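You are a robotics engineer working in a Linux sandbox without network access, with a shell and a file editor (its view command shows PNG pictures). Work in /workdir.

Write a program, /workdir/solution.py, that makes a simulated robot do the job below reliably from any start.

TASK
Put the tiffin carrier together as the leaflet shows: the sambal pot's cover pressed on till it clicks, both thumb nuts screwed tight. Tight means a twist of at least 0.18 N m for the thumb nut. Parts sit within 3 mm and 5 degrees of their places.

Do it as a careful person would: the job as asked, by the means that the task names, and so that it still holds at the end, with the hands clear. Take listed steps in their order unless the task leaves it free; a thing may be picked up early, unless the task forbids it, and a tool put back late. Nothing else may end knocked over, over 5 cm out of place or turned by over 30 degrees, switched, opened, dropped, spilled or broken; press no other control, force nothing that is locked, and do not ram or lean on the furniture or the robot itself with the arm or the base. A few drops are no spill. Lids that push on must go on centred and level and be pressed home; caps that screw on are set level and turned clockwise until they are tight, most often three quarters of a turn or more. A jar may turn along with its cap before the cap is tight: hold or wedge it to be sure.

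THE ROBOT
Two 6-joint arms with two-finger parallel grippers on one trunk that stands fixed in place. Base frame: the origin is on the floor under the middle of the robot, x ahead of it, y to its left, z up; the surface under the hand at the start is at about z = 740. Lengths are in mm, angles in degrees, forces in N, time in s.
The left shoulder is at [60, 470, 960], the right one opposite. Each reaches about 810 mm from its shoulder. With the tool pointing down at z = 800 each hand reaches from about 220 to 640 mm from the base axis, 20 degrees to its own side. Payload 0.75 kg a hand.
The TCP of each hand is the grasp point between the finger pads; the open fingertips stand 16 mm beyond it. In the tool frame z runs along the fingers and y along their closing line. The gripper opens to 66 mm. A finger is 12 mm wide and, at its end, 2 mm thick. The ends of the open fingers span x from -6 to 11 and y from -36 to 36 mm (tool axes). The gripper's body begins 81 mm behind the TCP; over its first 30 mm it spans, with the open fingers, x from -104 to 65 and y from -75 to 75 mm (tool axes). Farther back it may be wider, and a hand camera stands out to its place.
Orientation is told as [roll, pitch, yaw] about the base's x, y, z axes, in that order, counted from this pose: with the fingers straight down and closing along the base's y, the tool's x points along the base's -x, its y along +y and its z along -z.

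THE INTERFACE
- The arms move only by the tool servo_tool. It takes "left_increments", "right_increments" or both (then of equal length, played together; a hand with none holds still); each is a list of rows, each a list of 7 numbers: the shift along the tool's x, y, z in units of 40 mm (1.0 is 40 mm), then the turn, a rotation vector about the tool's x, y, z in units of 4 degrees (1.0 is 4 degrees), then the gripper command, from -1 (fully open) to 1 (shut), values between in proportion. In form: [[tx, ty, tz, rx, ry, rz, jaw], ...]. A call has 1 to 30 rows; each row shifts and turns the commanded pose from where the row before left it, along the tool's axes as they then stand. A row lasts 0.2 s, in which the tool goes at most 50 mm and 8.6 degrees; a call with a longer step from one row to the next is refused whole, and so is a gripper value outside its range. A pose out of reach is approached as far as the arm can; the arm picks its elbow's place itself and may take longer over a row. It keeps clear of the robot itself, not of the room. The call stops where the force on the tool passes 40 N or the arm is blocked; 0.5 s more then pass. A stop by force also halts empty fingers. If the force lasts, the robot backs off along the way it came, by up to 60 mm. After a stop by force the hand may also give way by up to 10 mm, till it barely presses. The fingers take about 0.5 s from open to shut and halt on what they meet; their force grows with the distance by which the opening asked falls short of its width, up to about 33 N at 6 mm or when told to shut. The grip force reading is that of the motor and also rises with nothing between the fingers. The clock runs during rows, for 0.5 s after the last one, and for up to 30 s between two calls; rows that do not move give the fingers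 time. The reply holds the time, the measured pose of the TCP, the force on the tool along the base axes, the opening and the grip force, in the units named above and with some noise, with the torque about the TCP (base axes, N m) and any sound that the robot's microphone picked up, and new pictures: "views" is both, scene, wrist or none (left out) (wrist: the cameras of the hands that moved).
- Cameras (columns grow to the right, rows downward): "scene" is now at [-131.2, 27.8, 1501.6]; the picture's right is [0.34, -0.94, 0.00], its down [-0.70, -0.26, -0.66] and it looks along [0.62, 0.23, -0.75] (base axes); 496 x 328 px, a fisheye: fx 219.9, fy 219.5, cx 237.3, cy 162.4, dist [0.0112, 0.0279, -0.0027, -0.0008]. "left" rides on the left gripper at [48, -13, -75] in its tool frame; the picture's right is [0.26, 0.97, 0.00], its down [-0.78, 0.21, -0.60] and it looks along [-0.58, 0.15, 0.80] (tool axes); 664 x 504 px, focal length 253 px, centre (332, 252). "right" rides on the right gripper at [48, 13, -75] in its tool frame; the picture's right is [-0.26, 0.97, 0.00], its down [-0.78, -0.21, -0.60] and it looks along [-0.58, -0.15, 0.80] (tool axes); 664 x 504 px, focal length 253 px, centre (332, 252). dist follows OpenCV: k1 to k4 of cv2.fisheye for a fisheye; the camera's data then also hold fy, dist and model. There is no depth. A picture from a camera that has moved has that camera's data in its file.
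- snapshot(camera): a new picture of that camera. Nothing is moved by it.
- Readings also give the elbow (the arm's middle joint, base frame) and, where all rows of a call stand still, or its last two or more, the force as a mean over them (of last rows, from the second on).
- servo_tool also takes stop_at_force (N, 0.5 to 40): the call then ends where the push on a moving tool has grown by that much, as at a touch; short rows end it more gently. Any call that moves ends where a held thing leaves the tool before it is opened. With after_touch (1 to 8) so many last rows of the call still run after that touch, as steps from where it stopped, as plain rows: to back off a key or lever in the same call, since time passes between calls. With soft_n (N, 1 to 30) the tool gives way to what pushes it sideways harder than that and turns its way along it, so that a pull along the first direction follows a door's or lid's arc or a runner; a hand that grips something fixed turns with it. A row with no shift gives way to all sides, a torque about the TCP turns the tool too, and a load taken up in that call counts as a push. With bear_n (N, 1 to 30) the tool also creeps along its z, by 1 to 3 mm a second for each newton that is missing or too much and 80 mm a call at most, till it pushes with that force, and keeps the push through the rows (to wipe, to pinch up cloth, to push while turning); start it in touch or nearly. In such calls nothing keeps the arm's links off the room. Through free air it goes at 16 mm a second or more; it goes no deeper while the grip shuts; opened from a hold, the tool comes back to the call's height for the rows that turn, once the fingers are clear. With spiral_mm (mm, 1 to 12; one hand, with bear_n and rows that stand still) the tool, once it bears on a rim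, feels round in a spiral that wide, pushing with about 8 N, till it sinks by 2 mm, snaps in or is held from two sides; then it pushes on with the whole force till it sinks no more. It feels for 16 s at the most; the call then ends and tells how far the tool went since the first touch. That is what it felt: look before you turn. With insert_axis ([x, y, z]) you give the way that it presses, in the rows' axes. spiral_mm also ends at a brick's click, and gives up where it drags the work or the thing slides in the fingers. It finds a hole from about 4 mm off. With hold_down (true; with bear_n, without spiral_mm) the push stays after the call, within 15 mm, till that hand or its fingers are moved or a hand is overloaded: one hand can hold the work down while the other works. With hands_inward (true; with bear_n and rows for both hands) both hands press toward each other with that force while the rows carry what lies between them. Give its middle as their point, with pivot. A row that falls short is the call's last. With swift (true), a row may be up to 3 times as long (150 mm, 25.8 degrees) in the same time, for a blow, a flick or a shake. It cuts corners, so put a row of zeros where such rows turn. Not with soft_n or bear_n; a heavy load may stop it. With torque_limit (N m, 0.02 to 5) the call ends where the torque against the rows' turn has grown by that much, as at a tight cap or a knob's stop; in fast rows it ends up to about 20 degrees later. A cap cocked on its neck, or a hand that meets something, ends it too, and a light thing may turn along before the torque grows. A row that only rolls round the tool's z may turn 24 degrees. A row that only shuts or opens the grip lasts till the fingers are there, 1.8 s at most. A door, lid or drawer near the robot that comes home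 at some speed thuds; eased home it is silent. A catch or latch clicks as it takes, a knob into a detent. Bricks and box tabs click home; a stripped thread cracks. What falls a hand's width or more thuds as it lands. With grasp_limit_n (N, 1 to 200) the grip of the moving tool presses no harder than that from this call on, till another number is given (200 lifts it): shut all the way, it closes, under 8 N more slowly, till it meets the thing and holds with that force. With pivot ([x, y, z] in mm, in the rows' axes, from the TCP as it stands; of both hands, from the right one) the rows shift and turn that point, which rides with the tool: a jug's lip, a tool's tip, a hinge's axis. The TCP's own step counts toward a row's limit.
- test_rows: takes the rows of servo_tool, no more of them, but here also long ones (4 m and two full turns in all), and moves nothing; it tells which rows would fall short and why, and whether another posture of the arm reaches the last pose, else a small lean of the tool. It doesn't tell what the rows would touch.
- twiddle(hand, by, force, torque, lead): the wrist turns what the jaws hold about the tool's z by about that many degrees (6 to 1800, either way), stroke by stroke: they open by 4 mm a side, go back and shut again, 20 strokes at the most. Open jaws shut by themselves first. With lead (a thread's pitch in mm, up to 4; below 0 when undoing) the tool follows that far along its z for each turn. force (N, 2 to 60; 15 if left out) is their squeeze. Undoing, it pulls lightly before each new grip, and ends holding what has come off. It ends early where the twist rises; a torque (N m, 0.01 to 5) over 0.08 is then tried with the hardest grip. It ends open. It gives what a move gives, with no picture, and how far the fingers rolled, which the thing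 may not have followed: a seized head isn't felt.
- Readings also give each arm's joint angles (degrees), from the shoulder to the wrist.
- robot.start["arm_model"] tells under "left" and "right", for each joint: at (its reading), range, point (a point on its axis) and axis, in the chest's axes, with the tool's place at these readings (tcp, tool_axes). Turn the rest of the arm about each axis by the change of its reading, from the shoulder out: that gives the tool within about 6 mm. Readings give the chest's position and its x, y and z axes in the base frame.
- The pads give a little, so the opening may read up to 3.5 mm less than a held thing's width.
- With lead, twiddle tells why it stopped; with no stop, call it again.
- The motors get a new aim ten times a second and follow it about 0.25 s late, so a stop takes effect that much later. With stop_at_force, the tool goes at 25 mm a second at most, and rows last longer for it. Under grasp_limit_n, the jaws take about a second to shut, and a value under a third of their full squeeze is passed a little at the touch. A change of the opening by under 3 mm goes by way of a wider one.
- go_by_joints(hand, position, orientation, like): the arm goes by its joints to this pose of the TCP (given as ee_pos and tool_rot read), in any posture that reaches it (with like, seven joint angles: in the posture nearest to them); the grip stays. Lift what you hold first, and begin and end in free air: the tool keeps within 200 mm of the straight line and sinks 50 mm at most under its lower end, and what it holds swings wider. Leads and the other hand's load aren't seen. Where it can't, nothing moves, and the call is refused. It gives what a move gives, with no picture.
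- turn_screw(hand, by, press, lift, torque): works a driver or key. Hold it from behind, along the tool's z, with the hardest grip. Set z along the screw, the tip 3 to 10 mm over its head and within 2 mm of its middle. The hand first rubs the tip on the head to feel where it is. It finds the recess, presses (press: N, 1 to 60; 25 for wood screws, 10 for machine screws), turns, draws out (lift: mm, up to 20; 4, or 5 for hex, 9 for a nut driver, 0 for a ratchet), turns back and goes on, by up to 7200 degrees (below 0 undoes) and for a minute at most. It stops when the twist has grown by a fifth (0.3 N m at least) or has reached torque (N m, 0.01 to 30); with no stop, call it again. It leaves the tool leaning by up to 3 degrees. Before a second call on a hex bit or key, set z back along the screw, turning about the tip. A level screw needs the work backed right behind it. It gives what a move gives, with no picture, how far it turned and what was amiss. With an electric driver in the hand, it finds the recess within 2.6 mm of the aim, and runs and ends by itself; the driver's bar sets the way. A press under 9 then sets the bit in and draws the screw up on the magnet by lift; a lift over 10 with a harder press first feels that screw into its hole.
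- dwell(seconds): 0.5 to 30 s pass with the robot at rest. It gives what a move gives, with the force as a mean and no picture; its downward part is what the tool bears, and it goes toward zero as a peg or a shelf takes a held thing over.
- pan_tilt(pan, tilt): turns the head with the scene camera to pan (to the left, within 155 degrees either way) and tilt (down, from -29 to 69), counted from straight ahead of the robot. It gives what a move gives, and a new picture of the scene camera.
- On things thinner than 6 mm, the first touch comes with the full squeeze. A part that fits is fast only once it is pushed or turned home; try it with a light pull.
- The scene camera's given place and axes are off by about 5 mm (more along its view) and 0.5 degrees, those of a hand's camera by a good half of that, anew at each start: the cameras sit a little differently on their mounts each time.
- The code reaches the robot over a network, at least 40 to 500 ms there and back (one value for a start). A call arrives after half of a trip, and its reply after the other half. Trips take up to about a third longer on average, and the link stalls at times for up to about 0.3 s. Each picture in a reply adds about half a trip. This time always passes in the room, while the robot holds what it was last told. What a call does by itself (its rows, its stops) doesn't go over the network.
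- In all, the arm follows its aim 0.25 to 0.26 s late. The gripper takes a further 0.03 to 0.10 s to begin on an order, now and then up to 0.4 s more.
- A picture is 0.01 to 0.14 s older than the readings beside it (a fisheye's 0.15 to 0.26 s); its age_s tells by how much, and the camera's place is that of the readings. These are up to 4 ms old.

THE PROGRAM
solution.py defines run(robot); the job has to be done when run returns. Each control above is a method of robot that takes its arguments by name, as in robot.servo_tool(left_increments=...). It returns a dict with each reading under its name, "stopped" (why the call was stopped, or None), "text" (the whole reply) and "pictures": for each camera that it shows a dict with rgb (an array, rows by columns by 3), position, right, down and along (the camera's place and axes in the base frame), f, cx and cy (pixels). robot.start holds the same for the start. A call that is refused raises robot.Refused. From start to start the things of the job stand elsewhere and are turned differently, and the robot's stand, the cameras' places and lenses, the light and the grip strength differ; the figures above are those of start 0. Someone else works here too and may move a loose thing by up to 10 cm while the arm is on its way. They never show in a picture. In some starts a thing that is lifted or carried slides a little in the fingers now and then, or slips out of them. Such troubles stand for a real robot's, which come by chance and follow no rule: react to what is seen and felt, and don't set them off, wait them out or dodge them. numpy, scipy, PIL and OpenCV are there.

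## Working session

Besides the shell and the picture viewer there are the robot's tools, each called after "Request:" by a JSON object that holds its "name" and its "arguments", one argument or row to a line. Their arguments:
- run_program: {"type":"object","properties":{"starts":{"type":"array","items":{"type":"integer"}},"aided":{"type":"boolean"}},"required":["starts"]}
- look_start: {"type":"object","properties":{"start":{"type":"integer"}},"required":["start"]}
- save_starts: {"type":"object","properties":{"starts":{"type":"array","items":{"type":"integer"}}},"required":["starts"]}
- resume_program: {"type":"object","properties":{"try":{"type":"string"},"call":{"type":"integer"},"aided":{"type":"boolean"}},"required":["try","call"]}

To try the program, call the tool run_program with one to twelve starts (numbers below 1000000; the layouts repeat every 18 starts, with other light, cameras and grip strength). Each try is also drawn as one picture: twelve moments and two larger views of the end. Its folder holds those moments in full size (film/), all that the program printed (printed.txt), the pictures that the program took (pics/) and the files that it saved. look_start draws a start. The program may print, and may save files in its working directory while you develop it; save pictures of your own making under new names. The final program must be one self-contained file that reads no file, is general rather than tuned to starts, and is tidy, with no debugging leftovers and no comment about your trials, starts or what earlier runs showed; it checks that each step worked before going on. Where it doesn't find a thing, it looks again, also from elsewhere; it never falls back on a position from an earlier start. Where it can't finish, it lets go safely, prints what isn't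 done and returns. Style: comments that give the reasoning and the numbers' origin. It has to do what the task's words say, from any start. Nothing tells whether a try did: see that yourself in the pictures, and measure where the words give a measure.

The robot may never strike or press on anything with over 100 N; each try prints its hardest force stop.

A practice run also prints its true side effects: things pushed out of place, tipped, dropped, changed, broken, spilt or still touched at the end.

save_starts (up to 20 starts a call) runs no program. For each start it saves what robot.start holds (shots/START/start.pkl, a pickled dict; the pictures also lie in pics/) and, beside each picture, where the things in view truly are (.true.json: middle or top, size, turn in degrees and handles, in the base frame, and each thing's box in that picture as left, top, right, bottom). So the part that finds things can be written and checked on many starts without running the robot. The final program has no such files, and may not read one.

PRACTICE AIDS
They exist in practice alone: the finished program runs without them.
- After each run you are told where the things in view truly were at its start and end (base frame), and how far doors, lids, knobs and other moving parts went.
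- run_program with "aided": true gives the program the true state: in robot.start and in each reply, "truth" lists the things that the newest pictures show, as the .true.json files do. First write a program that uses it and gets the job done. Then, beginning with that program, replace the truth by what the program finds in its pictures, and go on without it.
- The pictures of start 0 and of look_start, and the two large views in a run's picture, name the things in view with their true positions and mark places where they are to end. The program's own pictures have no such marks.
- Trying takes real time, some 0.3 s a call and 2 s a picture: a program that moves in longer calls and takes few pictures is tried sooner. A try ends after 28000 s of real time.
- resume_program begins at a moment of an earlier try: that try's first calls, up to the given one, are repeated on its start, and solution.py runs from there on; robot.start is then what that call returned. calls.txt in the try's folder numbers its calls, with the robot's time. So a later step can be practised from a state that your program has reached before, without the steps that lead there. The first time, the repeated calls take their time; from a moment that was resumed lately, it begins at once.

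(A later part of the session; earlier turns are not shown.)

Request:
{"name": "run_program", "arguments": {
  "starts": [18,19,21,22,23,24,25,27,28,30,33,34],
  "aided": true
}}

```text
start 18: the program ran to its end; ended at 1861 s after 983 calls; force stops 0; side effects: none; picture: runs/022_start18/film.png
truly, at the start (base frame, mm): tiffin frame middle [485.0, -21.0, 824.0], turned -161.0 degrees; green tiffin tier middle [393.0, 318.0, 770.0], turned 161.0 degrees; yellow tiffin tier middle [583.0, 333.0, 770.0], turned 177.0 degrees; pink tiffin tier middle [445.0, -245.0, 769.0], turned -180.0 degrees; tier divider middle [422.0, 204.0, 762.0], turned -88.0 degrees; sambal pot middle [555.0, 179.0, 759.0], turned 168.0 degrees; tiffin lid middle [445.0, -405.0, 757.0], turned -180.0 degrees; tiffin handle middle [637.0, -333.0, 769.0], turned 35.0 degrees; sambal pot cover middle [628.0, -93.0, 746.0], turned 173.0 degrees; thumb nut middle [328.0, 175.0, 748.0], turned 121.0 degrees; thumb nut middle [314.0, -237.0, 748.0], turned -114.0 degrees; black tier tray middle [489.0, 286.0, 747.0], turned -88.0 degrees; black lid tray middle [500.0, -330.0, 745.0], turned -90.0 degrees
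truly, at the end (base frame, mm): tiffin frame middle [329.0, 7.0, 824.0], turned -150.0 degrees; green tiffin tier middle [329.0, 6.0, 770.0], turned 30.0 degrees; yellow tiffin tier middle [329.0, 6.0, 816.0], turned -150.0 degrees; pink tiffin tier middle [329.0, 6.0, 862.0], turned -150.0 degrees; tiffin lid middle [329.0, 6.0, 894.0], turned -150.0 degrees; tiffin handle middle [329.0, 7.0, 918.0], turned 30.0 degrees; thumb nut middle [389.0, 41.0, 906.0], turned 167.0 degrees; thumb nut middle [270.0, -28.0, 906.0], turned -65.0 degrees; black lid tray middle [500.0, -330.0, 745.0], turned -90.0 degrees; black tier tray middle [490.0, 287.0, 747.0], turned -88.0 degrees
The tiffin carrier is put together.

start 19: the program ran to its end; ended at 2346 s after 1272 calls; force stops 1, the hardest at 40 N; side effects: none; picture: runs/022_start19/film.png
truly, at the start (base frame, mm): tiffin frame middle [489.0, -38.0, 824.0], turned 142.0 degrees; green tiffin tier middle [390.0, 331.0, 769.0], turned 83.0 degrees; yellow tiffin tier middle [532.0, 315.0, 769.0], turned -89.0 degrees; pink tiffin tier middle [395.0, -245.0, 769.0], turned -180.0 degrees; tier divider middle [391.0, 173.0, 762.0], turned -89.0 degrees; sambal pot middle [307.0, 37.0, 755.0], turned -161.0 degrees; tiffin lid middle [362.0, -401.0, 757.0], turned -173.0 degrees; tiffin handle middle [616.0, -328.0, 769.0], turned 34.0 degrees; sambal pot cover middle [315.0, -112.0, 746.0], turned 137.0 degrees; thumb nut middle [624.0, 302.0, 748.0], turned -134.0 degrees; thumb nut middle [277.0, -218.0, 748.0], turned 0.0 degrees; black tier tray middle [460.0, 254.0, 747.0], turned -89.0 degrees; black lid tray middle [450.0, -330.0, 745.0], turned -90.0 degrees
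truly, at the end (base frame, mm): tiffin frame middle [337.0, 13.0, 824.0], turned -144.0 degrees; green tiffin tier middle [337.0, 13.0, 770.0], turned 35.0 degrees; yellow tiffin tier middle [337.0, 13.0, 816.0], turned -145.0 degrees; pink tiffin tier middle [337.0, 13.0, 862.0], turned -145.0 degrees; tiffin lid middle [337.0, 13.0, 894.0], turned -145.0 degrees; tiffin handle middle [337.0, 13.0, 918.0], turned 36.0 degrees; thumb nut middle [393.0, 53.0, 906.0], turned 106.0 degrees; thumb nut middle [281.0, -27.0, 906.0], turned 79.0 degrees; black lid tray middle [450.0, -330.0, 745.0], turned -90.0 degrees; black tier tray middle [460.0, 254.0, 747.0], turned -89.0 degrees
Trouble with fitting the tiffin lid: the left arm was stopped: stopped in row 7 (left hand): the arm was block
Trouble with fitting the tiffin lid: the left arm was stopped: stopped in row 12 (left hand): the force on the
The tiffin carrier is put together.

start 21: the program ran to its end; ended at 2078 s after 1153 calls; force stops 0; side effects: none; picture: runs/022_start21/film.png
truly, at the start (base frame, mm): tiffin frame middle [458.0, -64.0, 824.0], turned -90.0 degrees; green tiffin tier middle [341.0, 323.0, 769.0], turned -92.0 degrees; yellow tiffin tier middle [504.0, 349.0, 769.0], turned 93.0 degrees; pink tiffin tier middle [376.0, -267.0, 769.0], turned 179.0 degrees; tier divider middle [338.0, 183.0, 762.0], turned -92.0 degrees; sambal pot middle [582.0, -9.0, 755.0], turned -112.0 degrees; tiffin lid middle [389.0, -427.0, 757.0], turned 156.0 degrees; tiffin handle middle [705.0, -366.0, 766.0], turned 87.0 degrees; sambal pot cover middle [339.0, -76.0, 746.0], turned -94.0 degrees; thumb nut middle [355.0, 8.0, 748.0], turned 28.0 degrees; thumb nut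 middle [588.0, -151.0, 748.0], turned -134.0 degrees; black lid tray middle [430.0, -354.0, 745.0], turned -91.0 degrees; black tier tray middle [412.0, 260.0, 747.0], turned -92.0 degrees
truly, at the end (base frame, mm): tiffin frame middle [333.0, 7.0, 824.0], turned -147.0 degrees; green tiffin tier middle [334.0, 6.0, 770.0], turned 32.0 degrees; yellow tiffin tier middle [333.0, 6.0, 816.0], turned -148.0 degrees; pink tiffin tier middle [333.0, 8.0, 862.0], turned -148.0 degrees; tiffin lid middle [334.0, 7.0, 894.0], turned -147.0 degrees; tiffin handle middle [334.0, 7.0, 918.0], turned -147.0 degrees; thumb nut middle [392.0, 44.0, 906.0], turned -109.0 degrees; thumb nut middle [275.0, -30.0, 906.0], turned -126.0 degrees; black lid tray middle [430.0, -353.0, 745.0], turned -91.0 degrees; black tier tray middle [412.0, 260.0, 747.0], turned -92.0 degrees
Trouble with closing the sambal pot: the sambal pot is not to be seen where it should be
The tiffin carrier is put together.

start 22: the program ran to its end; ended at 2145 s after 1175 calls; force stops 0; side effects: none; picture: runs/022_start22/film.png
truly, at the start (base frame, mm): tiffin frame middle [431.0, -37.0, 824.0], turned -75.0 degrees; green tiffin tier middle [364.0, 316.0, 769.0], turned -82.0 degrees; yellow tiffin tier middle [507.0, 315.0, 769.0], turned 100.0 degrees; pink tiffin tier middle [403.0, -237.0, 769.0], turned 178.0 degrees; tier divider middle [386.0, 178.0, 762.0], turned -82.0 degrees; sambal pot middle [485.0, 166.0, 759.0], turned 35.0 degrees; tiffin lid middle [438.0, -416.0, 757.0], turned 70.0 degrees; tiffin handle middle [604.0, -440.0, 769.0], turned 137.0 degrees; sambal pot cover middle [581.0, -197.0, 750.0], turned 160.0 degrees; thumb nut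 middle [329.0, 130.0, 752.0], turned 94.0 degrees; thumb nut middle [323.0, -106.0, 748.0], turned 155.0 degrees; black tier tray middle [445.0, 267.0, 747.0], turned -82.0 degrees; black lid tray middle [456.0, -324.0, 745.0], turned -92.0 degrees
truly, at the end (base frame, mm): tiffin frame middle [332.0, -10.0, 824.0], turned -25.0 degrees; green tiffin tier middle [333.0, -10.0, 770.0], turned -26.0 degrees; yellow tiffin tier middle [331.0, -10.0, 816.0], turned 155.0 degrees; pink tiffin tier middle [333.0, -10.0, 862.0], turned -25.0 degrees; tiffin lid middle [332.0, -9.0, 894.0], turned -25.0 degrees; tiffin handle middle [566.0, -482.0, 755.0], turned 161.0 degrees; thumb nut middle [329.0, 130.0, 752.0], turned 94.0 degrees; thumb nut middle [486.0, -298.0, 752.0], turned 159.0 degrees; black lid tray middle [445.0, -308.0, 745.0], turned -91.0 degrees; black tier tray middle [445.0, 267.0, 747.0], turned -82.0 degrees
Trouble with fitting the tiffin handle: the tiffin handle is not to be seen where it should be
Trouble with fitting the tiffin handle: the tiffin handle is not to be seen where it should be
Trouble with fitting the tiffin handle: the tiffin handle is not to be seen where it should be
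Trouble with fitting the tiffin handle: the tiffin handle is not to be seen where it should be
Trouble with fitting the tiffin handle: the tiffin handle is not to be seen where it should be
Trouble with fitting the tiffin handle: the tiffin handle is not to be seen where it should be
Not done: fitting the tiffin handle, starting the first nut, starting the second nut, tightening the nuts

start 23: the program ran to its end; ended at 1947 s after 1062 calls; force stops 0; side effects: none; picture: runs/022_start23/film.png
truly, at the start (base frame, mm): tiffin frame middle [453.0, 126.0, 824.0], turned -86.0 degrees; green tiffin tier middle [361.0, 455.0, 769.0], turned -82.0 degrees; yellow tiffin tier middle [522.0, 450.0, 769.0], turned -79.0 degrees; pink tiffin tier middle [365.0, -79.0, 769.0], turned -176.0 degrees; tier divider middle [384.0, 317.0, 762.0], turned -82.0 degrees; sambal pot middle [379.0, 271.0, 759.0], turned -30.0 degrees; tiffin lid middle [375.0, -238.0, 757.0], turned -176.0 degrees; tiffin handle middle [713.0, -199.0, 766.0], turned -59.0 degrees; sambal pot cover middle [514.0, -94.0, 750.0], turned -174.0 degrees; thumb nut middle [347.0, 127.0, 748.0], turned 131.0 degrees; thumb nut middle [471.0, -36.0, 752.0], turned 123.0 degrees; black tier tray middle [442.0, 407.0, 747.0], turned -82.0 degrees; black lid tray middle [425.0, -160.0, 745.0], turned -86.0 degrees
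truly, at the end (base frame, mm): tiffin frame middle [329.0, 79.0, 824.0], turned -146.0 degrees; green tiffin tier middle [328.0, 79.0, 770.0], turned -147.0 degrees; yellow tiffin tier middle [328.0, 79.0, 816.0], turned -147.0 degrees; pink tiffin tier middle [328.0, 79.0, 862.0], turned -147.0 degrees; tiffin lid middle [328.0, 79.0, 894.0], turned 33.0 degrees; tiffin handle middle [328.0, 79.0, 918.0], turned 33.0 degrees; thumb nut middle [386.0, 117.0, 906.0], turned -162.0 degrees; thumb nut middle [271.0, 41.0, 906.0], turned 71.0 degrees; black tier tray middle [442.0, 406.0, 747.0], turned -81.0 degrees; black lid tray middle [425.0, -160.0, 745.0], turned -86.0 degrees
The tiffin carrier is put together.

start 24: the program ran to its end; ended at 2352 s after 1208 calls; force stops 0; side effects: none; picture: runs/022_start24/film.png
truly, at the start (base frame, mm): tiffin frame middle [455.0, -40.0, 824.0], turned -90.0 degrees; green tiffin tier middle [367.0, 336.0, 769.0], turned 10.0 degrees; yellow tiffin tier middle [528.0, 304.0, 769.0], turned -94.0 degrees; pink tiffin tier middle [321.0, -50.0, 765.0], turned 90.0 degrees; tier divider middle [376.0, 173.0, 762.0], turned -94.0 degrees; sambal pot middle [558.0, 28.0, 755.0], turned 52.0 degrees; tiffin lid middle [349.0, -399.0, 757.0], turned 113.0 degrees; tiffin handle middle [582.0, -449.0, 769.0], turned -176.0 degrees; sambal pot cover middle [502.0, -273.0, 750.0], turned -20.0 degrees; thumb nut middle [310.0, 136.0, 752.0], turned -168.0 degrees; thumb nut middle [742.0, -287.0, 748.0], turned -134.0 degrees; black lid tray middle [440.0, -342.0, 745.0], turned -93.0 degrees; black tier tray middle [451.0, 249.0, 747.0], turned -94.0 degrees; tiffin leaflet middle [733.0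, -6.0, 873.0], turned -89.0 degrees
truly, at the end (base frame, mm): tiffin frame middle [331.0, 12.0, 824.0], turned -156.0 degrees; green tiffin tier middle [331.0, 12.0, 770.0], turned -157.0 degrees; yellow tiffin tier middle [331.0, 12.0, 816.0], turned -157.0 degrees; pink tiffin tier middle [331.0, 12.0, 862.0], turned 23.0 degrees; tiffin lid middle [331.0, 12.0, 894.0], turned -156.0 degrees; tiffin handle middle [331.0, 12.0, 918.0], turned -156.0 degrees; thumb nut middle [394.0, 40.0, 906.0], turned 155.0 degrees; thumb nut middle [268.0, -16.0, 906.0], turned -105.0 degrees; black lid tray middle [440.0, -342.0, 745.0], turned -93.0 degrees; black tier tray middle [451.0, 249.0, 747.0], turned -94.0 degrees
Trouble with setting up the frame: the pink tiffin tier is not to be seen where it should be
The tiffin carrier is put together.

start 25: the program ran to its end; ended at 2220 s after 1158 calls; force stops 0; side effects: none; picture: runs/022_start25/film.png
truly, at the start (base frame, mm): tiffin frame middle [492.0, 24.0, 824.0], turned -95.0 degrees; green tiffin tier middle [436.0, 412.0, 769.0], turned -95.0 degrees; yellow tiffin tier middle [581.0, 399.0, 769.0], turned -95.0 degrees; pink tiffin tier middle [472.0, -211.0, 770.0], turned -177.0 degrees; tier divider middle [426.0, 273.0, 762.0], turned -95.0 degrees; sambal pot middle [620.0, 267.0, 759.0], turned 111.0 degrees; tiffin lid middle [398.0, -411.0, 757.0], turned -170.0 degrees; tiffin handle middle [570.0, -385.0, 770.0], turned 54.0 degrees; sambal pot cover middle [365.0, 12.0, 746.0], turned 94.0 degrees; thumb nut middle [370.0, 314.0, 752.0], turned 175.0 degrees; thumb nut middle [608.0, -100.0, 748.0], turned -27.0 degrees; black tier tray middle [503.0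, 346.0, 747.0], turned -95.0 degrees; black lid tray middle [488.0, -317.0, 745.0], turned -93.0 degrees
truly, at the end (base frame, mm): tiffin frame middle [330.0, -7.0, 824.0], turned -149.0 degrees; green tiffin tier middle [330.0, -8.0, 770.0], turned -150.0 degrees; yellow tiffin tier middle [330.0, -7.0, 816.0], turned -150.0 degrees; pink tiffin tier middle [330.0, -7.0, 862.0], turned -150.0 degrees; tiffin lid middle [329.0, -7.0, 894.0], turned -150.0 degrees; tiffin handle middle [329.0, -7.0, 918.0], turned 31.0 degrees; thumb nut middle [389.0, 28.0, 906.0], turned 59.0 degrees; thumb nut middle [271.0, -42.0, 906.0], turned -35.0 degrees; black lid tray middle [488.0, -317.0, 745.0], turned -93.0 degrees; black tier tray middle [503.0, 346.0, 747.0], turned -95.0 degrees
The tiffin carrier is put together.

start 27: the program ran to its end; ended at 2083 s after 1109 calls; force stops 0; side effects: none; picture: runs/022_start27/film.png
truly, at the start (base frame, mm): tiffin frame middle [413.0, -19.0, 824.0], turned -94.0 degrees; green tiffin tier middle [308.0, 359.0, 769.0], turned -93.0 degrees; yellow tiffin tier middle [454.0, 352.0, 769.0], turned -93.0 degrees; pink tiffin tier middle [346.0, -218.0, 769.0], turned 137.0 degrees; tier divider middle [305.0, 219.0, 762.0], turned -93.0 degrees; sambal pot middle [471.0, 167.0, 759.0], turned 38.0 degrees; tiffin lid middle [332.0, -387.0, 757.0], turned -179.0 degrees; tiffin handle middle [561.0, -298.0, 769.0], turned 172.0 degrees; sambal pot cover middle [484.0, -367.0, 750.0], turned 4.0 degrees; thumb nut middle [300.0, -26.0, 748.0], turned -136.0 degrees; thumb nut middle [507.0, 62.0, 748.0], turned -11.0 degrees; black lid tray middle [386.0, -312.0, 745.0], turned -89.0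 degrees; black tier tray middle [378.0, 296.0, 747.0], turned -93.0 degrees; tiffin leaflet middle [677.0, -14.0, 873.0], turned -86.0 degrees
truly, at the end (base frame, mm): tiffin frame middle [330.0, 0.0, 824.0], turned -149.0 degrees; green tiffin tier middle [330.0, -1.0, 770.0], turned 30.0 degrees; yellow tiffin tier middle [330.0, 0.0, 816.0], turned 30.0 degrees; pink tiffin tier middle [329.0, 0.0, 862.0], turned -150.0 degrees; tiffin lid middle [330.0, 0.0, 894.0], turned -150.0 degrees; tiffin handle middle [330.0, 0.0, 918.0], turned -150.0 degrees; thumb nut middle [271.0, -35.0, 906.0], turned -133.0 degrees; thumb nut middle [389.0, 35.0, 906.0], turned 98.0 degrees; black lid tray middle [386.0, -312.0, 745.0], turned -89.0 degrees; black tier tray middle [378.0, 296.0, 747.0], turned -93.0 degrees
Trouble with fitting the green tiffin tier: the green tiffin tier is not to be seen where it should be
The tiffin carrier is put together.

start 28: the program ran to its end; ended at 2197 s after 1134 calls; force stops 0; side effects: none; picture: runs/022_start28/film.png
truly, at the start (base frame, mm): tiffin frame middle [451.0, 9.0, 824.0], turned -87.0 degrees; green tiffin tier middle [343.0, 406.0, 769.0], turned 178.0 degrees; yellow tiffin tier middle [509.0, 401.0, 769.0], turned -86.0 degrees; pink tiffin tier middle [467.0, -179.0, 769.0], turned -87.0 degrees; tier divider middle [377.0, 251.0, 762.0], turned -86.0 degrees; sambal pot middle [298.0, 62.0, 755.0], turned 178.0 degrees; tiffin lid middle [395.0, -355.0, 757.0], turned 180.0 degrees; tiffin handle middle [601.0, -340.0, 769.0], turned 162.0 degrees; sambal pot cover middle [578.0, 60.0, 746.0], turned 131.0 degrees; thumb nut middle [272.0, -6.0, 748.0], turned 147.0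 degrees; black lid tray middle [450.0, -280.0, 745.0], turned -90.0 degrees; black tier tray middle [441.0, 335.0, 747.0], turned -86.0 degrees
truly, at the end (base frame, mm): tiffin frame middle [328.0, -2.0, 824.0], turned -147.0 degrees; green tiffin tier middle [328.0, -3.0, 770.0], turned -148.0 degrees; yellow tiffin tier middle [328.0, -2.0, 816.0], turned 32.0 degrees; pink tiffin tier middle [328.0, -2.0, 862.0], turned 32.0 degrees; tiffin lid middle [328.0, -3.0, 894.0], turned -148.0 degrees; tiffin handle middle [328.0, -3.0, 918.0], turned -148.0 degrees; thumb nut middle [386.0, 35.0, 906.0], turned 175.0 degrees; thumb nut middle [270.0, -39.0, 906.0], turned -101.0 degrees; black tier tray middle [441.0, 335.0, 747.0], turned -86.0 degrees; black lid tray middle [450.0, -280.0, 745.0], turned -90.0 degrees
Trouble with starting the second nut: the right arm was stopped: stopped in row 1 (right hand): the held thing
The tiffin carrier is put together.

start 30: the program ran to its end; ended at 1919 s after 1077 calls; force stops 0; side effects: none; picture: runs/022_start30/film.png
truly, at the start (base frame, mm): tiffin frame middle [379.0, -41.0, 824.0], turned 171.0 degrees; green tiffin tier middle [356.0, 359.0, 769.0], turned 93.0 degrees; yellow tiffin tier middle [518.0, 328.0, 769.0], turned 88.0 degrees; pink tiffin tier middle [396.0, -240.0, 769.0], turned 168.0 degrees; tier divider middle [363.0, 196.0, 762.0], turned -88.0 degrees; sambal pot middle [568.0, -60.0, 755.0], turned 113.0 degrees; tiffin lid middle [324.0, -412.0, 757.0], turned -69.0 degrees; tiffin handle middle [528.0, -478.0, 769.0], turned 179.0 degrees; sambal pot cover middle [562.0, -172.0, 746.0], turned -25.0 degrees; thumb nut middle [496.0, 70.0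, 748.0], turned 178.0 degrees; thumb nut middle [647.0, -336.0, 748.0], turned -1.0 degrees; black lid tray middle [432.0, -334.0, 745.0], turned -102.0 degrees; black tier tray middle [429.0, 278.0, 747.0], turned -88.0 degrees; tiffin leaflet middle [726.0, -25.0, 873.0], turned -90.0 degrees
truly, at the end (base frame, mm): tiffin frame middle [327.0, 3.0, 824.0], turned -152.0 degrees; green tiffin tier middle [328.0, 2.0, 770.0], turned -152.0 degrees; yellow tiffin tier middle [328.0, 2.0, 816.0], turned -152.0 degrees; pink tiffin tier middle [328.0, 3.0, 862.0], turned -152.0 degrees; tiffin lid middle [328.0, 2.0, 894.0], turned 28.0 degrees; tiffin handle middle [328.0, 3.0, 918.0], turned -152.0 degrees; thumb nut middle [388.0, 35.0, 906.0], turned -80.0 degrees; thumb nut middle [266.0, -30.0, 906.0], turned 38.0 degrees; black lid tray middle [432.0, -334.0, 745.0], turned -102.0 degrees; black tier tray middle [430.0, 278.0, 747.0], turned -88.0 degrees
The tiffin carrier is put together.

start 33: the program ran to its end; ended at 2478 s after 1181 calls; force stops 0; side effects: none; picture: runs/022_start33/film.png
truly, at the start (base frame, mm): tiffin frame middle [593.0, -46.0, 824.0], turned -92.0 degrees; green tiffin tier middle [457.0, 392.0, 769.0], turned -80.0 degrees; yellow tiffin tier middle [636.0, 373.0, 770.0], turned -71.0 degrees; pink tiffin tier middle [473.0, -275.0, 769.0], turned -175.0 degrees; tier divider middle [453.0, 213.0, 762.0], turned -98.0 degrees; sambal pot middle [631.0, 226.0, 759.0], turned -117.0 degrees; tiffin lid middle [467.0, -459.0, 757.0], turned -10.0 degrees; tiffin handle middle [666.0, -487.0, 769.0], turned -69.0 degrees; sambal pot cover middle [627.0, -348.0, 750.0], turned 77.0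 degrees; thumb nut middle [453.0, 68.0, 748.0], turned -151.0 degrees; thumb nut middle [372.0, -119.0, 748.0], turned 33.0 degrees; black lid tray middle [541.0, -367.0, 745.0], turned -82.0 degrees; black tier tray middle [534.0, 282.0, 747.0], turned -98.0 degrees
truly, at the end (base frame, mm): tiffin frame middle [382.0, 18.0, 824.0], turned -138.0 degrees; green tiffin tier middle [382.0, 17.0, 770.0], turned -138.0 degrees; yellow tiffin tier middle [382.0, 17.0, 816.0], turned -138.0 degrees; pink tiffin tier middle [382.0, 17.0, 862.0], turned 42.0 degrees; tiffin lid middle [382.0, 17.0, 894.0], turned -138.0 degrees; tiffin handle middle [382.0, 18.0, 918.0], turned 42.0 degrees; thumb nut middle [433.0, 64.0, 906.0], turned 101.0 degrees; thumb nut middle [330.0, -28.0, 906.0], turned -97.0 degrees; black lid tray middle [540.0, -368.0, 745.0], turned -82.0 degrees; black tier tray middle [534.0, 282.0, 747.0], turned -98.0 degrees
The tiffin carrier is put together.

start 34: the program ran to its end; ended at 2268 s after 1087 calls; force stops 0; side effects: none; picture: runs/022_start34/film.png
truly, at the start (base frame, mm): tiffin frame middle [427.0, 59.0, 824.0], turned -114.0 degrees; green tiffin tier middle [463.0, 437.0, 769.0], turned 76.0 degrees; yellow tiffin tier middle [623.0, 410.0, 769.0], turned -90.0 degrees; pink tiffin tier middle [487.0, -149.0, 769.0], turned -65.0 degrees; tier divider middle [480.0, 270.0, 762.0], turned -90.0 degrees; sambal pot middle [465.0, 224.0, 759.0], turned 144.0 degrees; tiffin lid middle [470.0, -318.0, 757.0], turned 174.0 degrees; tiffin handle middle [604.0, -394.0, 769.0], turned -120.0 degrees; sambal pot cover middle [659.0, -180.0, 750.0], turned 61.0 degrees; thumb nut middle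 [573.0, 101.0, 748.0], turned 40.0 degrees; thumb nut middle [652.0, 120.0, 748.0], turned -151.0 degrees; black tier tray middle [550.0, 350.0, 747.0], turned -90.0 degrees; black lid tray middle [533.0, -249.0, 745.0], turned -96.0 degrees
truly, at the end (base frame, mm): tiffin frame middle [375.0, 38.0, 824.0], turned -152.0 degrees; green tiffin tier middle [375.0, 38.0, 770.0], turned 28.0 degrees; yellow tiffin tier middle [375.0, 38.0, 816.0], turned -152.0 degrees; pink tiffin tier middle [375.0, 37.0, 862.0], turned 28.0 degrees; tiffin lid middle [375.0, 38.0, 894.0], turned 28.0 degrees; tiffin handle middle [375.0, 38.0, 918.0], turned -152.0 degrees; thumb nut middle [436.0, 70.0, 906.0], turned -160.0 degrees; thumb nut middle [314.0, 5.0, 906.0], turned 80.0 degrees; black tier tray middle [554.0, 348.0, 747.0], turned -90.0 degrees; black lid tray middle [533.0, -249.0, 745.0], turned -96.0 degrees
Trouble with starting the first nut: the thumb nut is not to be seen where it should be
Trouble with starting the second nut: the thumb nut came to rest 9 mm above its place
The tiffin carrier is put together.
```

```bash
cd /workdir; for s in 22 19 21 28 34 24 27; do echo "== $s"; grep -n -E "^(TROUBLE|PRINT|TEXT)" runs/022_start$s/log.txt | cut -c1-260 | head -n 20; done
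```

```text
== 22
551:TEXT 454 ['heard: snap']
633:TROUBLE fitting the tiffin handle 1003.7 Traceback (most recent call last):
647:PRINT Trouble with fitting the tiffin handle: the tiffin handle is not to be seen where it should be
784:TROUBLE fitting the tiffin handle 1223.4 Traceback (most recent call last):
798:PRINT Trouble with fitting the tiffin handle: the tiffin handle is not to be seen where it should be
923:TROUBLE fitting the tiffin handle 1448.7 Traceback (most recent call last):
937:PRINT Trouble with fitting the tiffin handle: the tiffin handle is not to be seen where it should be
1068:TROUBLE fitting the tiffin handle 1669.1 Traceback (most recent call last):
1082:PRINT Trouble with fitting the tiffin handle: the tiffin handle is not to be seen where it should be
1211:TROUBLE fitting the tiffin handle 1917.1 Traceback (most recent call last):
1225:PRINT Trouble with fitting the tiffin handle: the tiffin handle is not to be seen where it should be
1345:TROUBLE fitting the tiffin handle 2127.8 Traceback (most recent call last):
1359:PRINT Trouble with fitting the tiffin handle: the tiffin handle is not to be seen where it should be
1363:PRINT Not done: fitting the tiffin handle, starting the first nut, starting the second nut, tightening the nuts
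== 19
519:TEXT 418 ['heard: snap']
553:TEXT 444 ['the left upper arm leant on something, up to 34 N', 'hardest press of base, trunk or arm so far: 34 N', 'stops so far: 1', 'stopped in row 7 (left hand): the arm was blocked (upper arm on something outside); the commanded pose is now the measure
554:TEXT 445 ['the left upper arm leant on something, up to 10 N', 'hardest press of base, trunk or arm so far: 34 N', 'stops so far: 1']
555:TROUBLE fitting the tiffin lid 848.1 Traceback (most recent call last):
569:PRINT Trouble with fitting the tiffin lid: the left arm was stopped: stopped in row 7 (left hand): the arm was blocked (upper arm on something outside); the commanded pose is now the measured one
570:TEXT 446 ['the left upper arm leant on something, up to 6 N', 'hardest press of base, trunk or arm so far: 34 N', 'stops so far: 1']
571:TEXT 447 ['the left upper arm leant on something, up to 7 N', 'hardest press of base, trunk or arm so far: 34 N', 'stops so far: 1']
572:TEXT 448 ['the left upper arm leant on something, up to 8 N', 'hardest press of base, trunk or arm so far: 34 N', 'stops so far: 1']
573:TEXT 449 ['the left upper arm leant on something, up to 12 N', 'hardest press of base, trunk or arm so far: 34 N', 'stops so far: 1']
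574:TEXT 450 ['the left upper arm leant on something, up to 23 N', 'hardest press of base, trunk or arm so far: 34 N', 'stops so far: 1']
575:TEXT 451 ['the left upper arm leant on something, up to 14 N', 'hardest press of base, trunk or arm so far: 34 N', 'stops so far: 1']
576:TEXT 452 ['hardest press of base, trunk or arm so far: 34 N', 'stops so far: 1']
577:TEXT 453 ['hardest press of base, trunk or arm so far: 34 N', 'stops so far: 1']
578:TEXT 454 ['hardest press of base, trunk or arm so far: 34 N', 'stops so far: 1']
579:TEXT 455 ['hardest press of base, trunk or arm so far: 34 N', 'stops so far: 1']
580:TEXT 456 ['hardest press of base, trunk or arm so far: 34 N', 'stops so far: 1']
584:TEXT 458 ['hardest press of base, trunk or arm so far: 34 N', 'stops so far: 1']
586:TEXT 459 ['hardest press of base, trunk or arm so far: 34 N', 'stops so far: 1']
588:TEXT 460 ['hardest press of base, trunk or arm so far: 34 N', 'stops so far: 1']
590:TEXT 461 ['hardest press of base, trunk or arm so far: 34 N', 'stops so far: 1']
== 21
606:TROUBLE closing the sambal pot 855.2 Traceback (most recent call last):
620:PRINT Trouble with closing the sambal pot: the sambal pot is not to be seen where it should be
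759:TEXT 575 ['heard: snap']
1308:PRINT The tiffin carrier is put together.
== 28
542:TEXT 469 ['heard: snap']
768:TEXT 671 ['stopped in row 1 (right hand): the held thing left the tool; the commanded pose is now the measured one']
769:TROUBLE starting the second nut 1379.5 Traceback (most recent call last):
783:PRINT Trouble with starting the second nut: the right arm was stopped: stopped in row 1 (right hand): the held thing left the tool; the commanded pose is now the measured one
1159:PRINT The tiffin carrier is put together.
== 34
471:TEXT 392 ['heard: snap']
631:TROUBLE starting the first nut 1119.3 Traceback (most recent call last):
645:PRINT Trouble with starting the first nut: the thumb nut is not to be seen where it should be
823:TROUBLE starting the second nut 1494.0 Traceback (most recent call last):
837:PRINT Trouble with starting the second nut: the thumb nut came to rest 9 mm above its place
1076:PRINT The tiffin carrier is put together.
== 24
193:TROUBLE setting up the frame 237.3 Traceback (most recent call last):
207:PRINT Trouble with setting up the frame: the pink tiffin tier is not to be seen where it should be
735:TEXT 570 ['heard: snap']
1292:PRINT The tiffin carrier is put together.
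== 27
216:TROUBLE fitting the green tiffin tier 314.8 Traceback (most recent call last):
230:PRINT Trouble with fitting the green tiffin tier: the green tiffin tier is not to be seen where it should be
725:TEXT 554 ['heard: snap']
1232:PRINT The tiffin carrier is put together.
```

View /workdir/runs/022_start22/film.png

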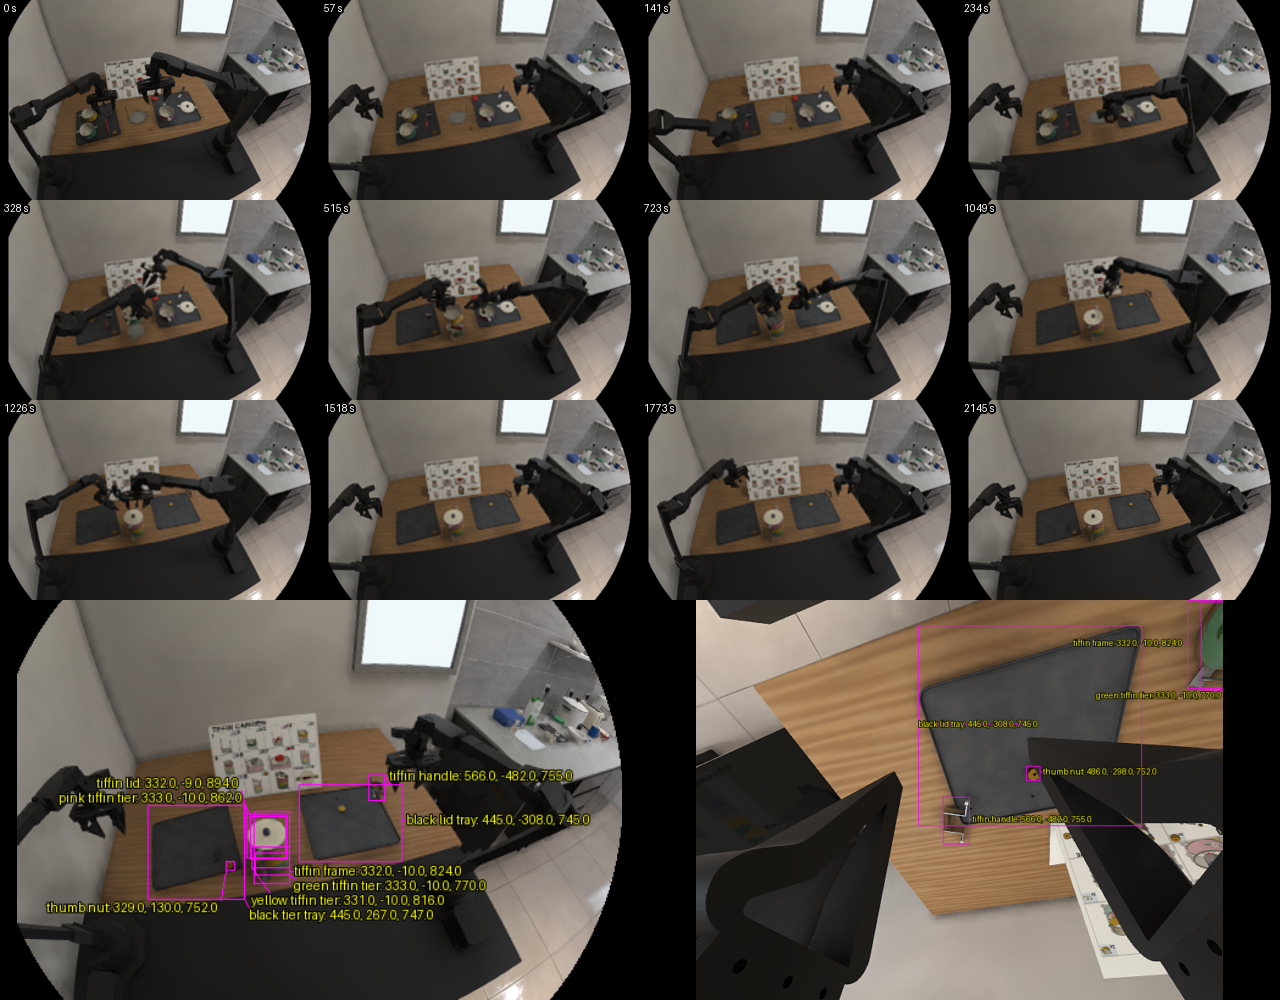

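```bash
cd /workdir; sed -n 575,647p runs/022_start22/log.txt | cut -c1-220; grep -n -E "tiffin handle|lid tray" runs/022_start22/log.txt | grep -E "true" | cut -c1-200 | head -n 20
```

```text
   look 110 left pink tiffin tier match 0.91 share 0.53 [-1.01  0.98  0.12 -0.25  0.02  0.32] sd 2.1
   look 110 left tiffin frame match 0.85 share 0.46 [-0.14  0.8  -0.46  0.24 -0.04 -0.49] sd 1.0
   look 110 left tiffin lid match 0.95 share 0.85 [ 0.01 -3.26 -0.39  0.37  0.06  0.36] sd 4.2
   view right blur 0.63 -> 0.62 stays
   look 111 right pink tiffin tier match 0.00 share 0.02  sd 1.2
   look 111 right pink tiffin tier match 0.00 share 0.02  sd 1.2
   look 111 right tiffin frame match 0.00 share 0.01  sd 1.3
   look 111 right tiffin frame match 0.00 share 0.01  sd 1.3
   look 111 right tiffin lid match 0.83 share 0.43 [-0.87  1.54  0.29 -0.22 -0.01 -0.44] sd 1.0
   view left blur 0.60 -> 0.62 moves
   look 112 left pink tiffin tier match 0.76 share 0.38 [ 0.4   0.28 -0.8  -0.15  0.1  -0.06] sd 1.2
   look 112 left tiffin frame match 0.77 share 0.27 [ 0.06  0.35 -0.32  0.2  -0.25  0.13] sd 0.7
   look 112 left tiffin lid match 0.93 share 0.58 [ 0.03 -0.61  0.14 -0.38  0.26  0.45] sd 0.6
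   view left blur 0.50 -> 0.53 moves
   look 113 left pink tiffin tier match 0.83 share 0.33 [-0.25  0.35 -0.5  -0.04  0.15  0.08] sd 1.0
   look 113 left tiffin frame match 0.89 share 0.34 [-0.02  0.1  -0.32  0.07 -0.05 -0.  ] sd 0.7
   look 113 left tiffin lid match 0.91 share 0.81 [ 0.09 -0.48  0.93  0.28  0.01  0.04] sd 0.5
   view left blur 0.42 -> 0.46 moves
   look 114 left pink tiffin tier match 0.83 share 0.46 [-0.17  0.85 -0.58  0.13  0.02 -0.06] sd 1.1
   look 114 left tiffin frame match 0.80 share 0.40 [ 0.04 -0.12 -0.54  0.01 -0.01 -0.01] sd 0.7
   look 114 left tiffin lid match 0.82 share 0.82 [ 0.15 -0.21  0.88  0.06  0.02 -0.  ] sd 0.5
   view left blur 0.39 -> 0.42 moves
   look 115 left pink tiffin tier match 0.82 share 0.42 [-0.26  0.02 -0.2  -0.23  0.04  0.15] sd 1.0
   look 115 left tiffin frame match 0.81 share 0.42 [-0.08 -0.24 -0.04 -0.04  0.   -0.1 ] sd 0.6
   look 115 left tiffin lid match 0.90 share 0.84 [ 0.05 -0.21  0.83  0.14 -0.01  0.03] sd 0.5
  measured blur 0.35 true [331.0, -11.0, 936.0] yaw -25.0 tilt 1 | est [330.9 -11.7 933.4] yaw -24.3 tilt 0.7 true [332.0, -10.0, 824.0] yaw -25.0 tilt 0 | est [331.7 -10.3 823.7] yaw -24.9 tilt 0.3
   settled [ 0.08  0.43 -2.17  0.03 -0.05  0.07]
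   entered [-0.48 -0.77  3.2   0.32 -0.26  0.07]
   ARM [ 0.11  0.81 -3.32  0.11  0.99 -3.07]
   view left blur 3.20 -> 1.17 stays
   look 116 left pink tiffin tier match 0.73 share 0.34 [-0.96  1.43 -0.83 -0.66  0.09  0.85] sd 2.1
   look 116 left tiffin lid match 0.79 share 0.77 [ 0.14 -0.42  0.57 -2.22  0.19 -0.24] sd 2.3
  measured blur 0.75 true [332.0, -9.0, 913.0] yaw -25.0 tilt 1 | est [332.2  -9.7 911.3] yaw -25.2 tilt 2.6 true [333.0, -10.0, 862.0] yaw -25.0 tilt 0 | est [332.8 -11.1 860.6] yaw 155.4 tilt 0.4
   SEEN [-0.52  0.2  -3.24 -0.51  1.95 -2.56]
   MAKE WAY
   lower [ 0.38 -1.53 -2.06  0.17 -0.17  0.39] [5.7, 10.1, 0.1] 19.8
   lower [ 0.58 -1.51 -0.46 -0.19  0.01  0.4 ] [3.5, 6.2, -0.4] 19.8
   in hand at [-1.15  0.62  0.37 -1.14  1.59  0.54]
   view right blur 3.63 -> 0.67 stays
   look 117 right pink tiffin tier match 0.00 share 0.05  sd 2.6
   look 117 right pink tiffin tier match 0.00 share 0.05  sd 2.6
   look 117 right tiffin frame match 0.63 share 0.25 [-1.33  0.89 -0.03  0.19  0.21 -0.78] sd 2.4
   look 117 right tiffin lid match 0.88 share 0.76 [-0.26  1.04 -0.44 -0.27 -0.15  0.18] sd 3.5
   view right blur 0.52 -> 0.46 moves
   look 118 right pink tiffin tier match 0.84 share 0.09 [-0.61 -0.27 -0.31 -0.53 -0.55  0.73] sd 1.5
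   look 118 right tiffin frame match 0.58 share 0.28 [ 0.18 -0.5   0.05 -0.19 -0.04 -0.14] sd 1.0
   look 118 right tiffin lid match 0.85 share 0.80 [ 0.01  0.11  0.14  0.01  0.26 -0.08] sd 0.7
  measured blur 0.35 true [332.0, -9.0, 894.0] yaw -25.0 tilt 0 | est [332.1  -9.1 893.7] yaw -25.1 tilt 0.2 true [332.0, -10.0, 824.0] yaw -25.0 tilt 0 | est [331.9 -10.2 824. ] yaw -25.2 tilt 0.1
SEAT tiffin lid [-0.35  1.   -0.24 -0.16  0.09  0.15] true [332.0, -9.0, 894.0] yaw -25.0 tilt 0 | est [332.1  -9.1 893.7] yaw -25.1 tilt 0.2
DONE fitting the tiffin lid 992.7
CALL 527 cpu 213 235 MB
fetch tiffin handle right [ 0.  0. 40.] 0.0
   view right blur 3.49 -> 1.38 stays
   look 119 right tiffin handle match 0.14 share 0.83 [-8.93 -3.14 -0.22  0.03 -0.12 -3.73] sd 3.0
   look 119 right tiffin handle match 0.19 share 0.99 [19.39 -5.81  0.73  0.88 -0.53 -5.46] sd 3.0
   view left blur 3.49 -> 3.49 stays
   look 120 left tiffin handle match 0.00 share 0.00  sd 3.9
   look 120 left tiffin handle match 0.00 share 0.00  sd 3.9
TROUBLE fitting the tiffin handle 1003.7 Traceback (most recent call last):
  File "solution.py", line 1901, in fit
    arm, goal = fetch(room, thing, joint.goal(), joint.shown + 20, room.arms)
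                ~~~~~^^^^^^^^^^^^^^^^^^^^^^^^^^^^^^^^^^^^^^^^^^^^^^^^^^^^^^^^
  File "solution.py", line 1751, in fetch
    pick(room, arm, thing, grasp)
    ~~~~^^^^^^^^^^^^^^^^^^^^^^^^^
  File "solution.py", line 1603, in pick
    room.measure(thing, [], FOOT * thing.kind.radius, 3, [arm.other])
    ~~~~~~~~~~~~^^^^^^^^^^^^^^^^^^^^^^^^^^^^^^^^^^^^^^^^^^^^^^^^^^^^^
  File "solution.py", line 1230, in measure
    raise Trouble(f"the {thing.name if thing not in seen else pair[-1].name} is not to be seen where it should be")
<run_path>.Trouble: the tiffin handle is not to be seen where it should be

PRINT Trouble with fitting the tiffin handle: the tiffin handle is not to be seen where it should be
156:  tiffin handle true [604.0, -440.0, 769.0] yaw 137.0 tilt 2 | est [ 602.7 -439.1  767.9] yaw 137.1 tilt 1.7 
1317:  tiffin handle true [566.0, -482.0, 755.0] yaw 161.0 tilt 97 | est [330.1  -9.6 911.9] yaw -25.8 tilt 1.5 
```

```bash
cd /workdir; sed -n 535,569p runs/022_start19/log.txt | cut -c1-260; grep -E "^44[2-5] " runs/022_start19/text.txt | cut -c1-900; grep -v "hardest press of base, trunk or arm so far: 34 N', 'stops so far: .'\]" runs/022_start19/log.txt | grep -n -E "^(TEXT|TROUBLE|PRINT)" | cut -c1-330 | tail -n 12
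```

```text
  measured blur 0.77 true [362.0, -401.0, 757.0] yaw -173.0 tilt 1 | est [ 351.7 -401.2  758.2] yaw 5.9 tilt 0.2
   look 103 right tiffin lid match 0.92 share 0.75 [-0.28  0.13 -0.2  -0.03 -0.07 -0.04] sd 1.0
pick tiffin lid right miss [ 0.23  0.33  0.54 -0.09  0.22  0.1 ] [13. 17. 41. -0. 31.  8.]
   width 19.9 25.7
   view right blur 5.20 -> 1.42 stays
   look 104 right tiffin lid match 0.91 share 0.38 [-0.25  1.2  -0.05 -0.1  -0.14  0.21] sd 4.2
  measured blur 0.69 true [363.0, -399.0, 830.0] yaw -173.0 tilt 0 | est [ 352.7 -399.2  831. ] yaw 6.3 tilt 0.3
   view left blur 5.14 -> 1.43 moves
   look 105 left pink tiffin tier match 0.82 share 0.56 [ 0.36  0.7  -1.08  0.38  0.64 -0.12] sd 2.1
   look 105 left tiffin frame match 0.79 share 0.59 [-0.82 -0.25 -0.85 -0.13  0.4  -0.38] sd 1.1
   look 105 left tiffin lid match 0.85 share 0.82 [-0.78 -2.68  0.09 -1.85  0.06 -0.19] sd 4.2
   view right blur 0.80 -> 0.74 stays
   look 106 right pink tiffin tier match 0.00 share 0.02  sd 1.2
   look 106 right pink tiffin tier match 0.00 share 0.02  sd 1.2
   look 106 right tiffin frame match 0.00 share 0.01  sd 1.3
   look 106 right tiffin frame match 0.00 share 0.01  sd 1.3
   look 106 right tiffin lid match 0.84 share 0.38 [1.03 1.18 1.72 1.4  0.01 0.11] sd 1.1
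   view left blur 0.70 -> 0.72 moves
TEXT 444 ['the left upper arm leant on something, up to 34 N', 'hardest press of base, trunk or arm so far: 34 N', 'stops so far: 1', 'stopped in row 7 (left hand): the arm was blocked (upper arm on something outside); the commanded pose is now the measured on
TEXT 445 ['the left upper arm leant on something, up to 10 N', 'hardest press of base, trunk or arm so far: 34 N', 'stops so far: 1']
TROUBLE fitting the tiffin lid 848.1 Traceback (most recent call last):
  File "solution.py", line 253, in follow
    self.play(commands, rest=1)
    ~~~~~~~~~^^^^^^^^^^^^^^^^^^
  File "solution.py", line 2311, in _p
    _play(self,*a,**k); r=self.reply; T=self.tcp_at(self.reading); F=np.array(r[self.side+'_wrist_force']); M=np.array(r[self.side+'_ft_torque'])+np.cross(T[:3,3]/1000,F)
    ~~~~~^^^^^^^^^^^^^
  File "solution.py", line 218, in play
    self.send([(step, self.opening) for step in steps + [np.zeros(6)] * rest])
    ~~~~~~~~~^^^^^^^^^^^^^^^^^^^^^^^^^^^^^^^^^^^^^^^^^^^^^^^^^^^^^^^^^^^^^^^^^
  File "solution.py", line 208, in send
    raise Trouble(f"the {self.side} arm was stopped: {reply['stopped'] or 'it fell short'}")
<run_path>.Trouble: the left arm was stopped: stopped in row 7 (left hand): the arm was blocked (upper arm on something outside); the commanded pose is now the measured one

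PRINT Trouble with fitting the tiffin lid: the left arm was stopped: stopped in row 7 (left hand): the arm was blocked (upper arm on something outside); the commanded pose is now the measured one
442 snapshot taken
443 snapshot taken
444 servo_tool t: 847.3 | left_ee_pos: [218.6, 208.6, 1030.5] | left_tool_rot: [-35.9, -21.6, 10.1] | left_wrist_force: [-1.2, 1.2, -3.9] | left_ft_torque: [-0.08, -0.03, 0.07] | left_grip_width: 51.9 | left_finger_force: 0.2 | left_joint angles: [63.1, -33.9, 0.0, 135.7, -10.8, 38.1, 72.1] | left_elbow: [6.9, 574.8, 1241.9] | right_ee_pos: [347.0, 9.9, 942.1] | right_tool_rot: [-2.2, -3.8, 38.1] | right_wrist_force: [2.0, 2.9, 0.8] | right_ft_torque: [0.07, 0.04, 0.02] | right_grip_width: 19.9 | right_finger_force: 26.1 | right_joint angles: [60.3, 43.5, 0.0, 45.5, -3.4, 88.3, 22.3] | right_elbow: [184.0, -252.8, 1135.9] | left joints allow a turn about the tool's z of: [240.0, -100.0] | the left upper arm leant on something, up to 34 N | chest position: [-0.0, -0.1, 960.0] | chest axes: [[1.0, 0.0, 0.0], [0.0, 1.0, 0.0003], [0.0, -0.0003, 1.0]] | head pan, tilt: [-16.8, 31.3] | hardest
445 go_by_joints t: 848.1 | left_ee_pos: [218.7, 207.9, 1030.8] | left_tool_rot: [-36.0, -21.7, 10.0] | left_wrist_force: [0.9, -5.2, 1.4] | left_ft_torque: [0.07, 0.07, 0.12] | left_grip_width: 51.9 | left_finger_force: 0.1 | left_joint angles: [63.1, -33.9, 0.0, 135.7, -10.7, 37.9, 71.9] | left_elbow: [6.9, 574.8, 1241.9] | right_ee_pos: [347.0, 9.8, 942.0] | right_tool_rot: [-2.2, -3.8, 38.1] | right_wrist_force: [1.8, 4.2, 0.4] | right_ft_torque: [0.07, 0.02, 0.04] | right_grip_width: 19.9 | right_finger_force: 26.5 | right_joint angles: [60.4, 43.5, 0.0, 45.5, -3.4, 88.3, 22.3] | right_elbow: [184.0, -252.8, 1135.9] | the left upper arm leant on something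, up to 10 N | chest position: [-0.0, -0.1, 960.0] | chest axes: [[1.0, 0.0, 0.0], [0.0, 1.0, 0.0002], [0.0, -0.0002, 1.0]] | head pan, tilt: [-16.8, 31.3] | hardest press of base, trunk or arm so far: 34 N | stops so far: 1
1908:TEXT 1261 ['hardest press of base, trunk or arm so far: 42 N', 'stops so far: 2, the hardest at 40 N']
1910:TEXT 1262 ['hardest press of base, trunk or arm so far: 42 N', 'stops so far: 2, the hardest at 40 N']
1911:TEXT 1263 ['hardest press of base, trunk or arm so far: 42 N', 'stops so far: 2, the hardest at 40 N']
1912:TEXT 1264 ['hardest press of base, trunk or arm so far: 42 N', 'stops so far: 2, the hardest at 40 N']
1913:TEXT 1265 ['hardest press of base, trunk or arm so far: 42 N', 'stops so far: 2, the hardest at 40 N']
1919:TEXT 1267 ['hardest press of base, trunk or arm so far: 42 N', 'stops so far: 2, the hardest at 40 N']
1920:TEXT 1268 ['hardest press of base, trunk or arm so far: 42 N', 'stops so far: 2, the hardest at 40 N']
1921:TEXT 1269 ['hardest press of base, trunk or arm so far: 42 N', 'stops so far: 2, the hardest at 40 N']
1922:TEXT 1270 ['hardest press of base, trunk or arm so far: 42 N', 'stops so far: 2, the hardest at 40 N']
1923:TEXT 1271 ['hardest press of base, trunk or arm so far: 42 N', 'stops so far: 2, the hardest at 40 N']
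1924:TEXT 1272 ['hardest press of base, trunk or arm so far: 42 N', 'stops so far: 2, the hardest at 40 N']
1927:PRINT The tiffin carrier is put together.
```

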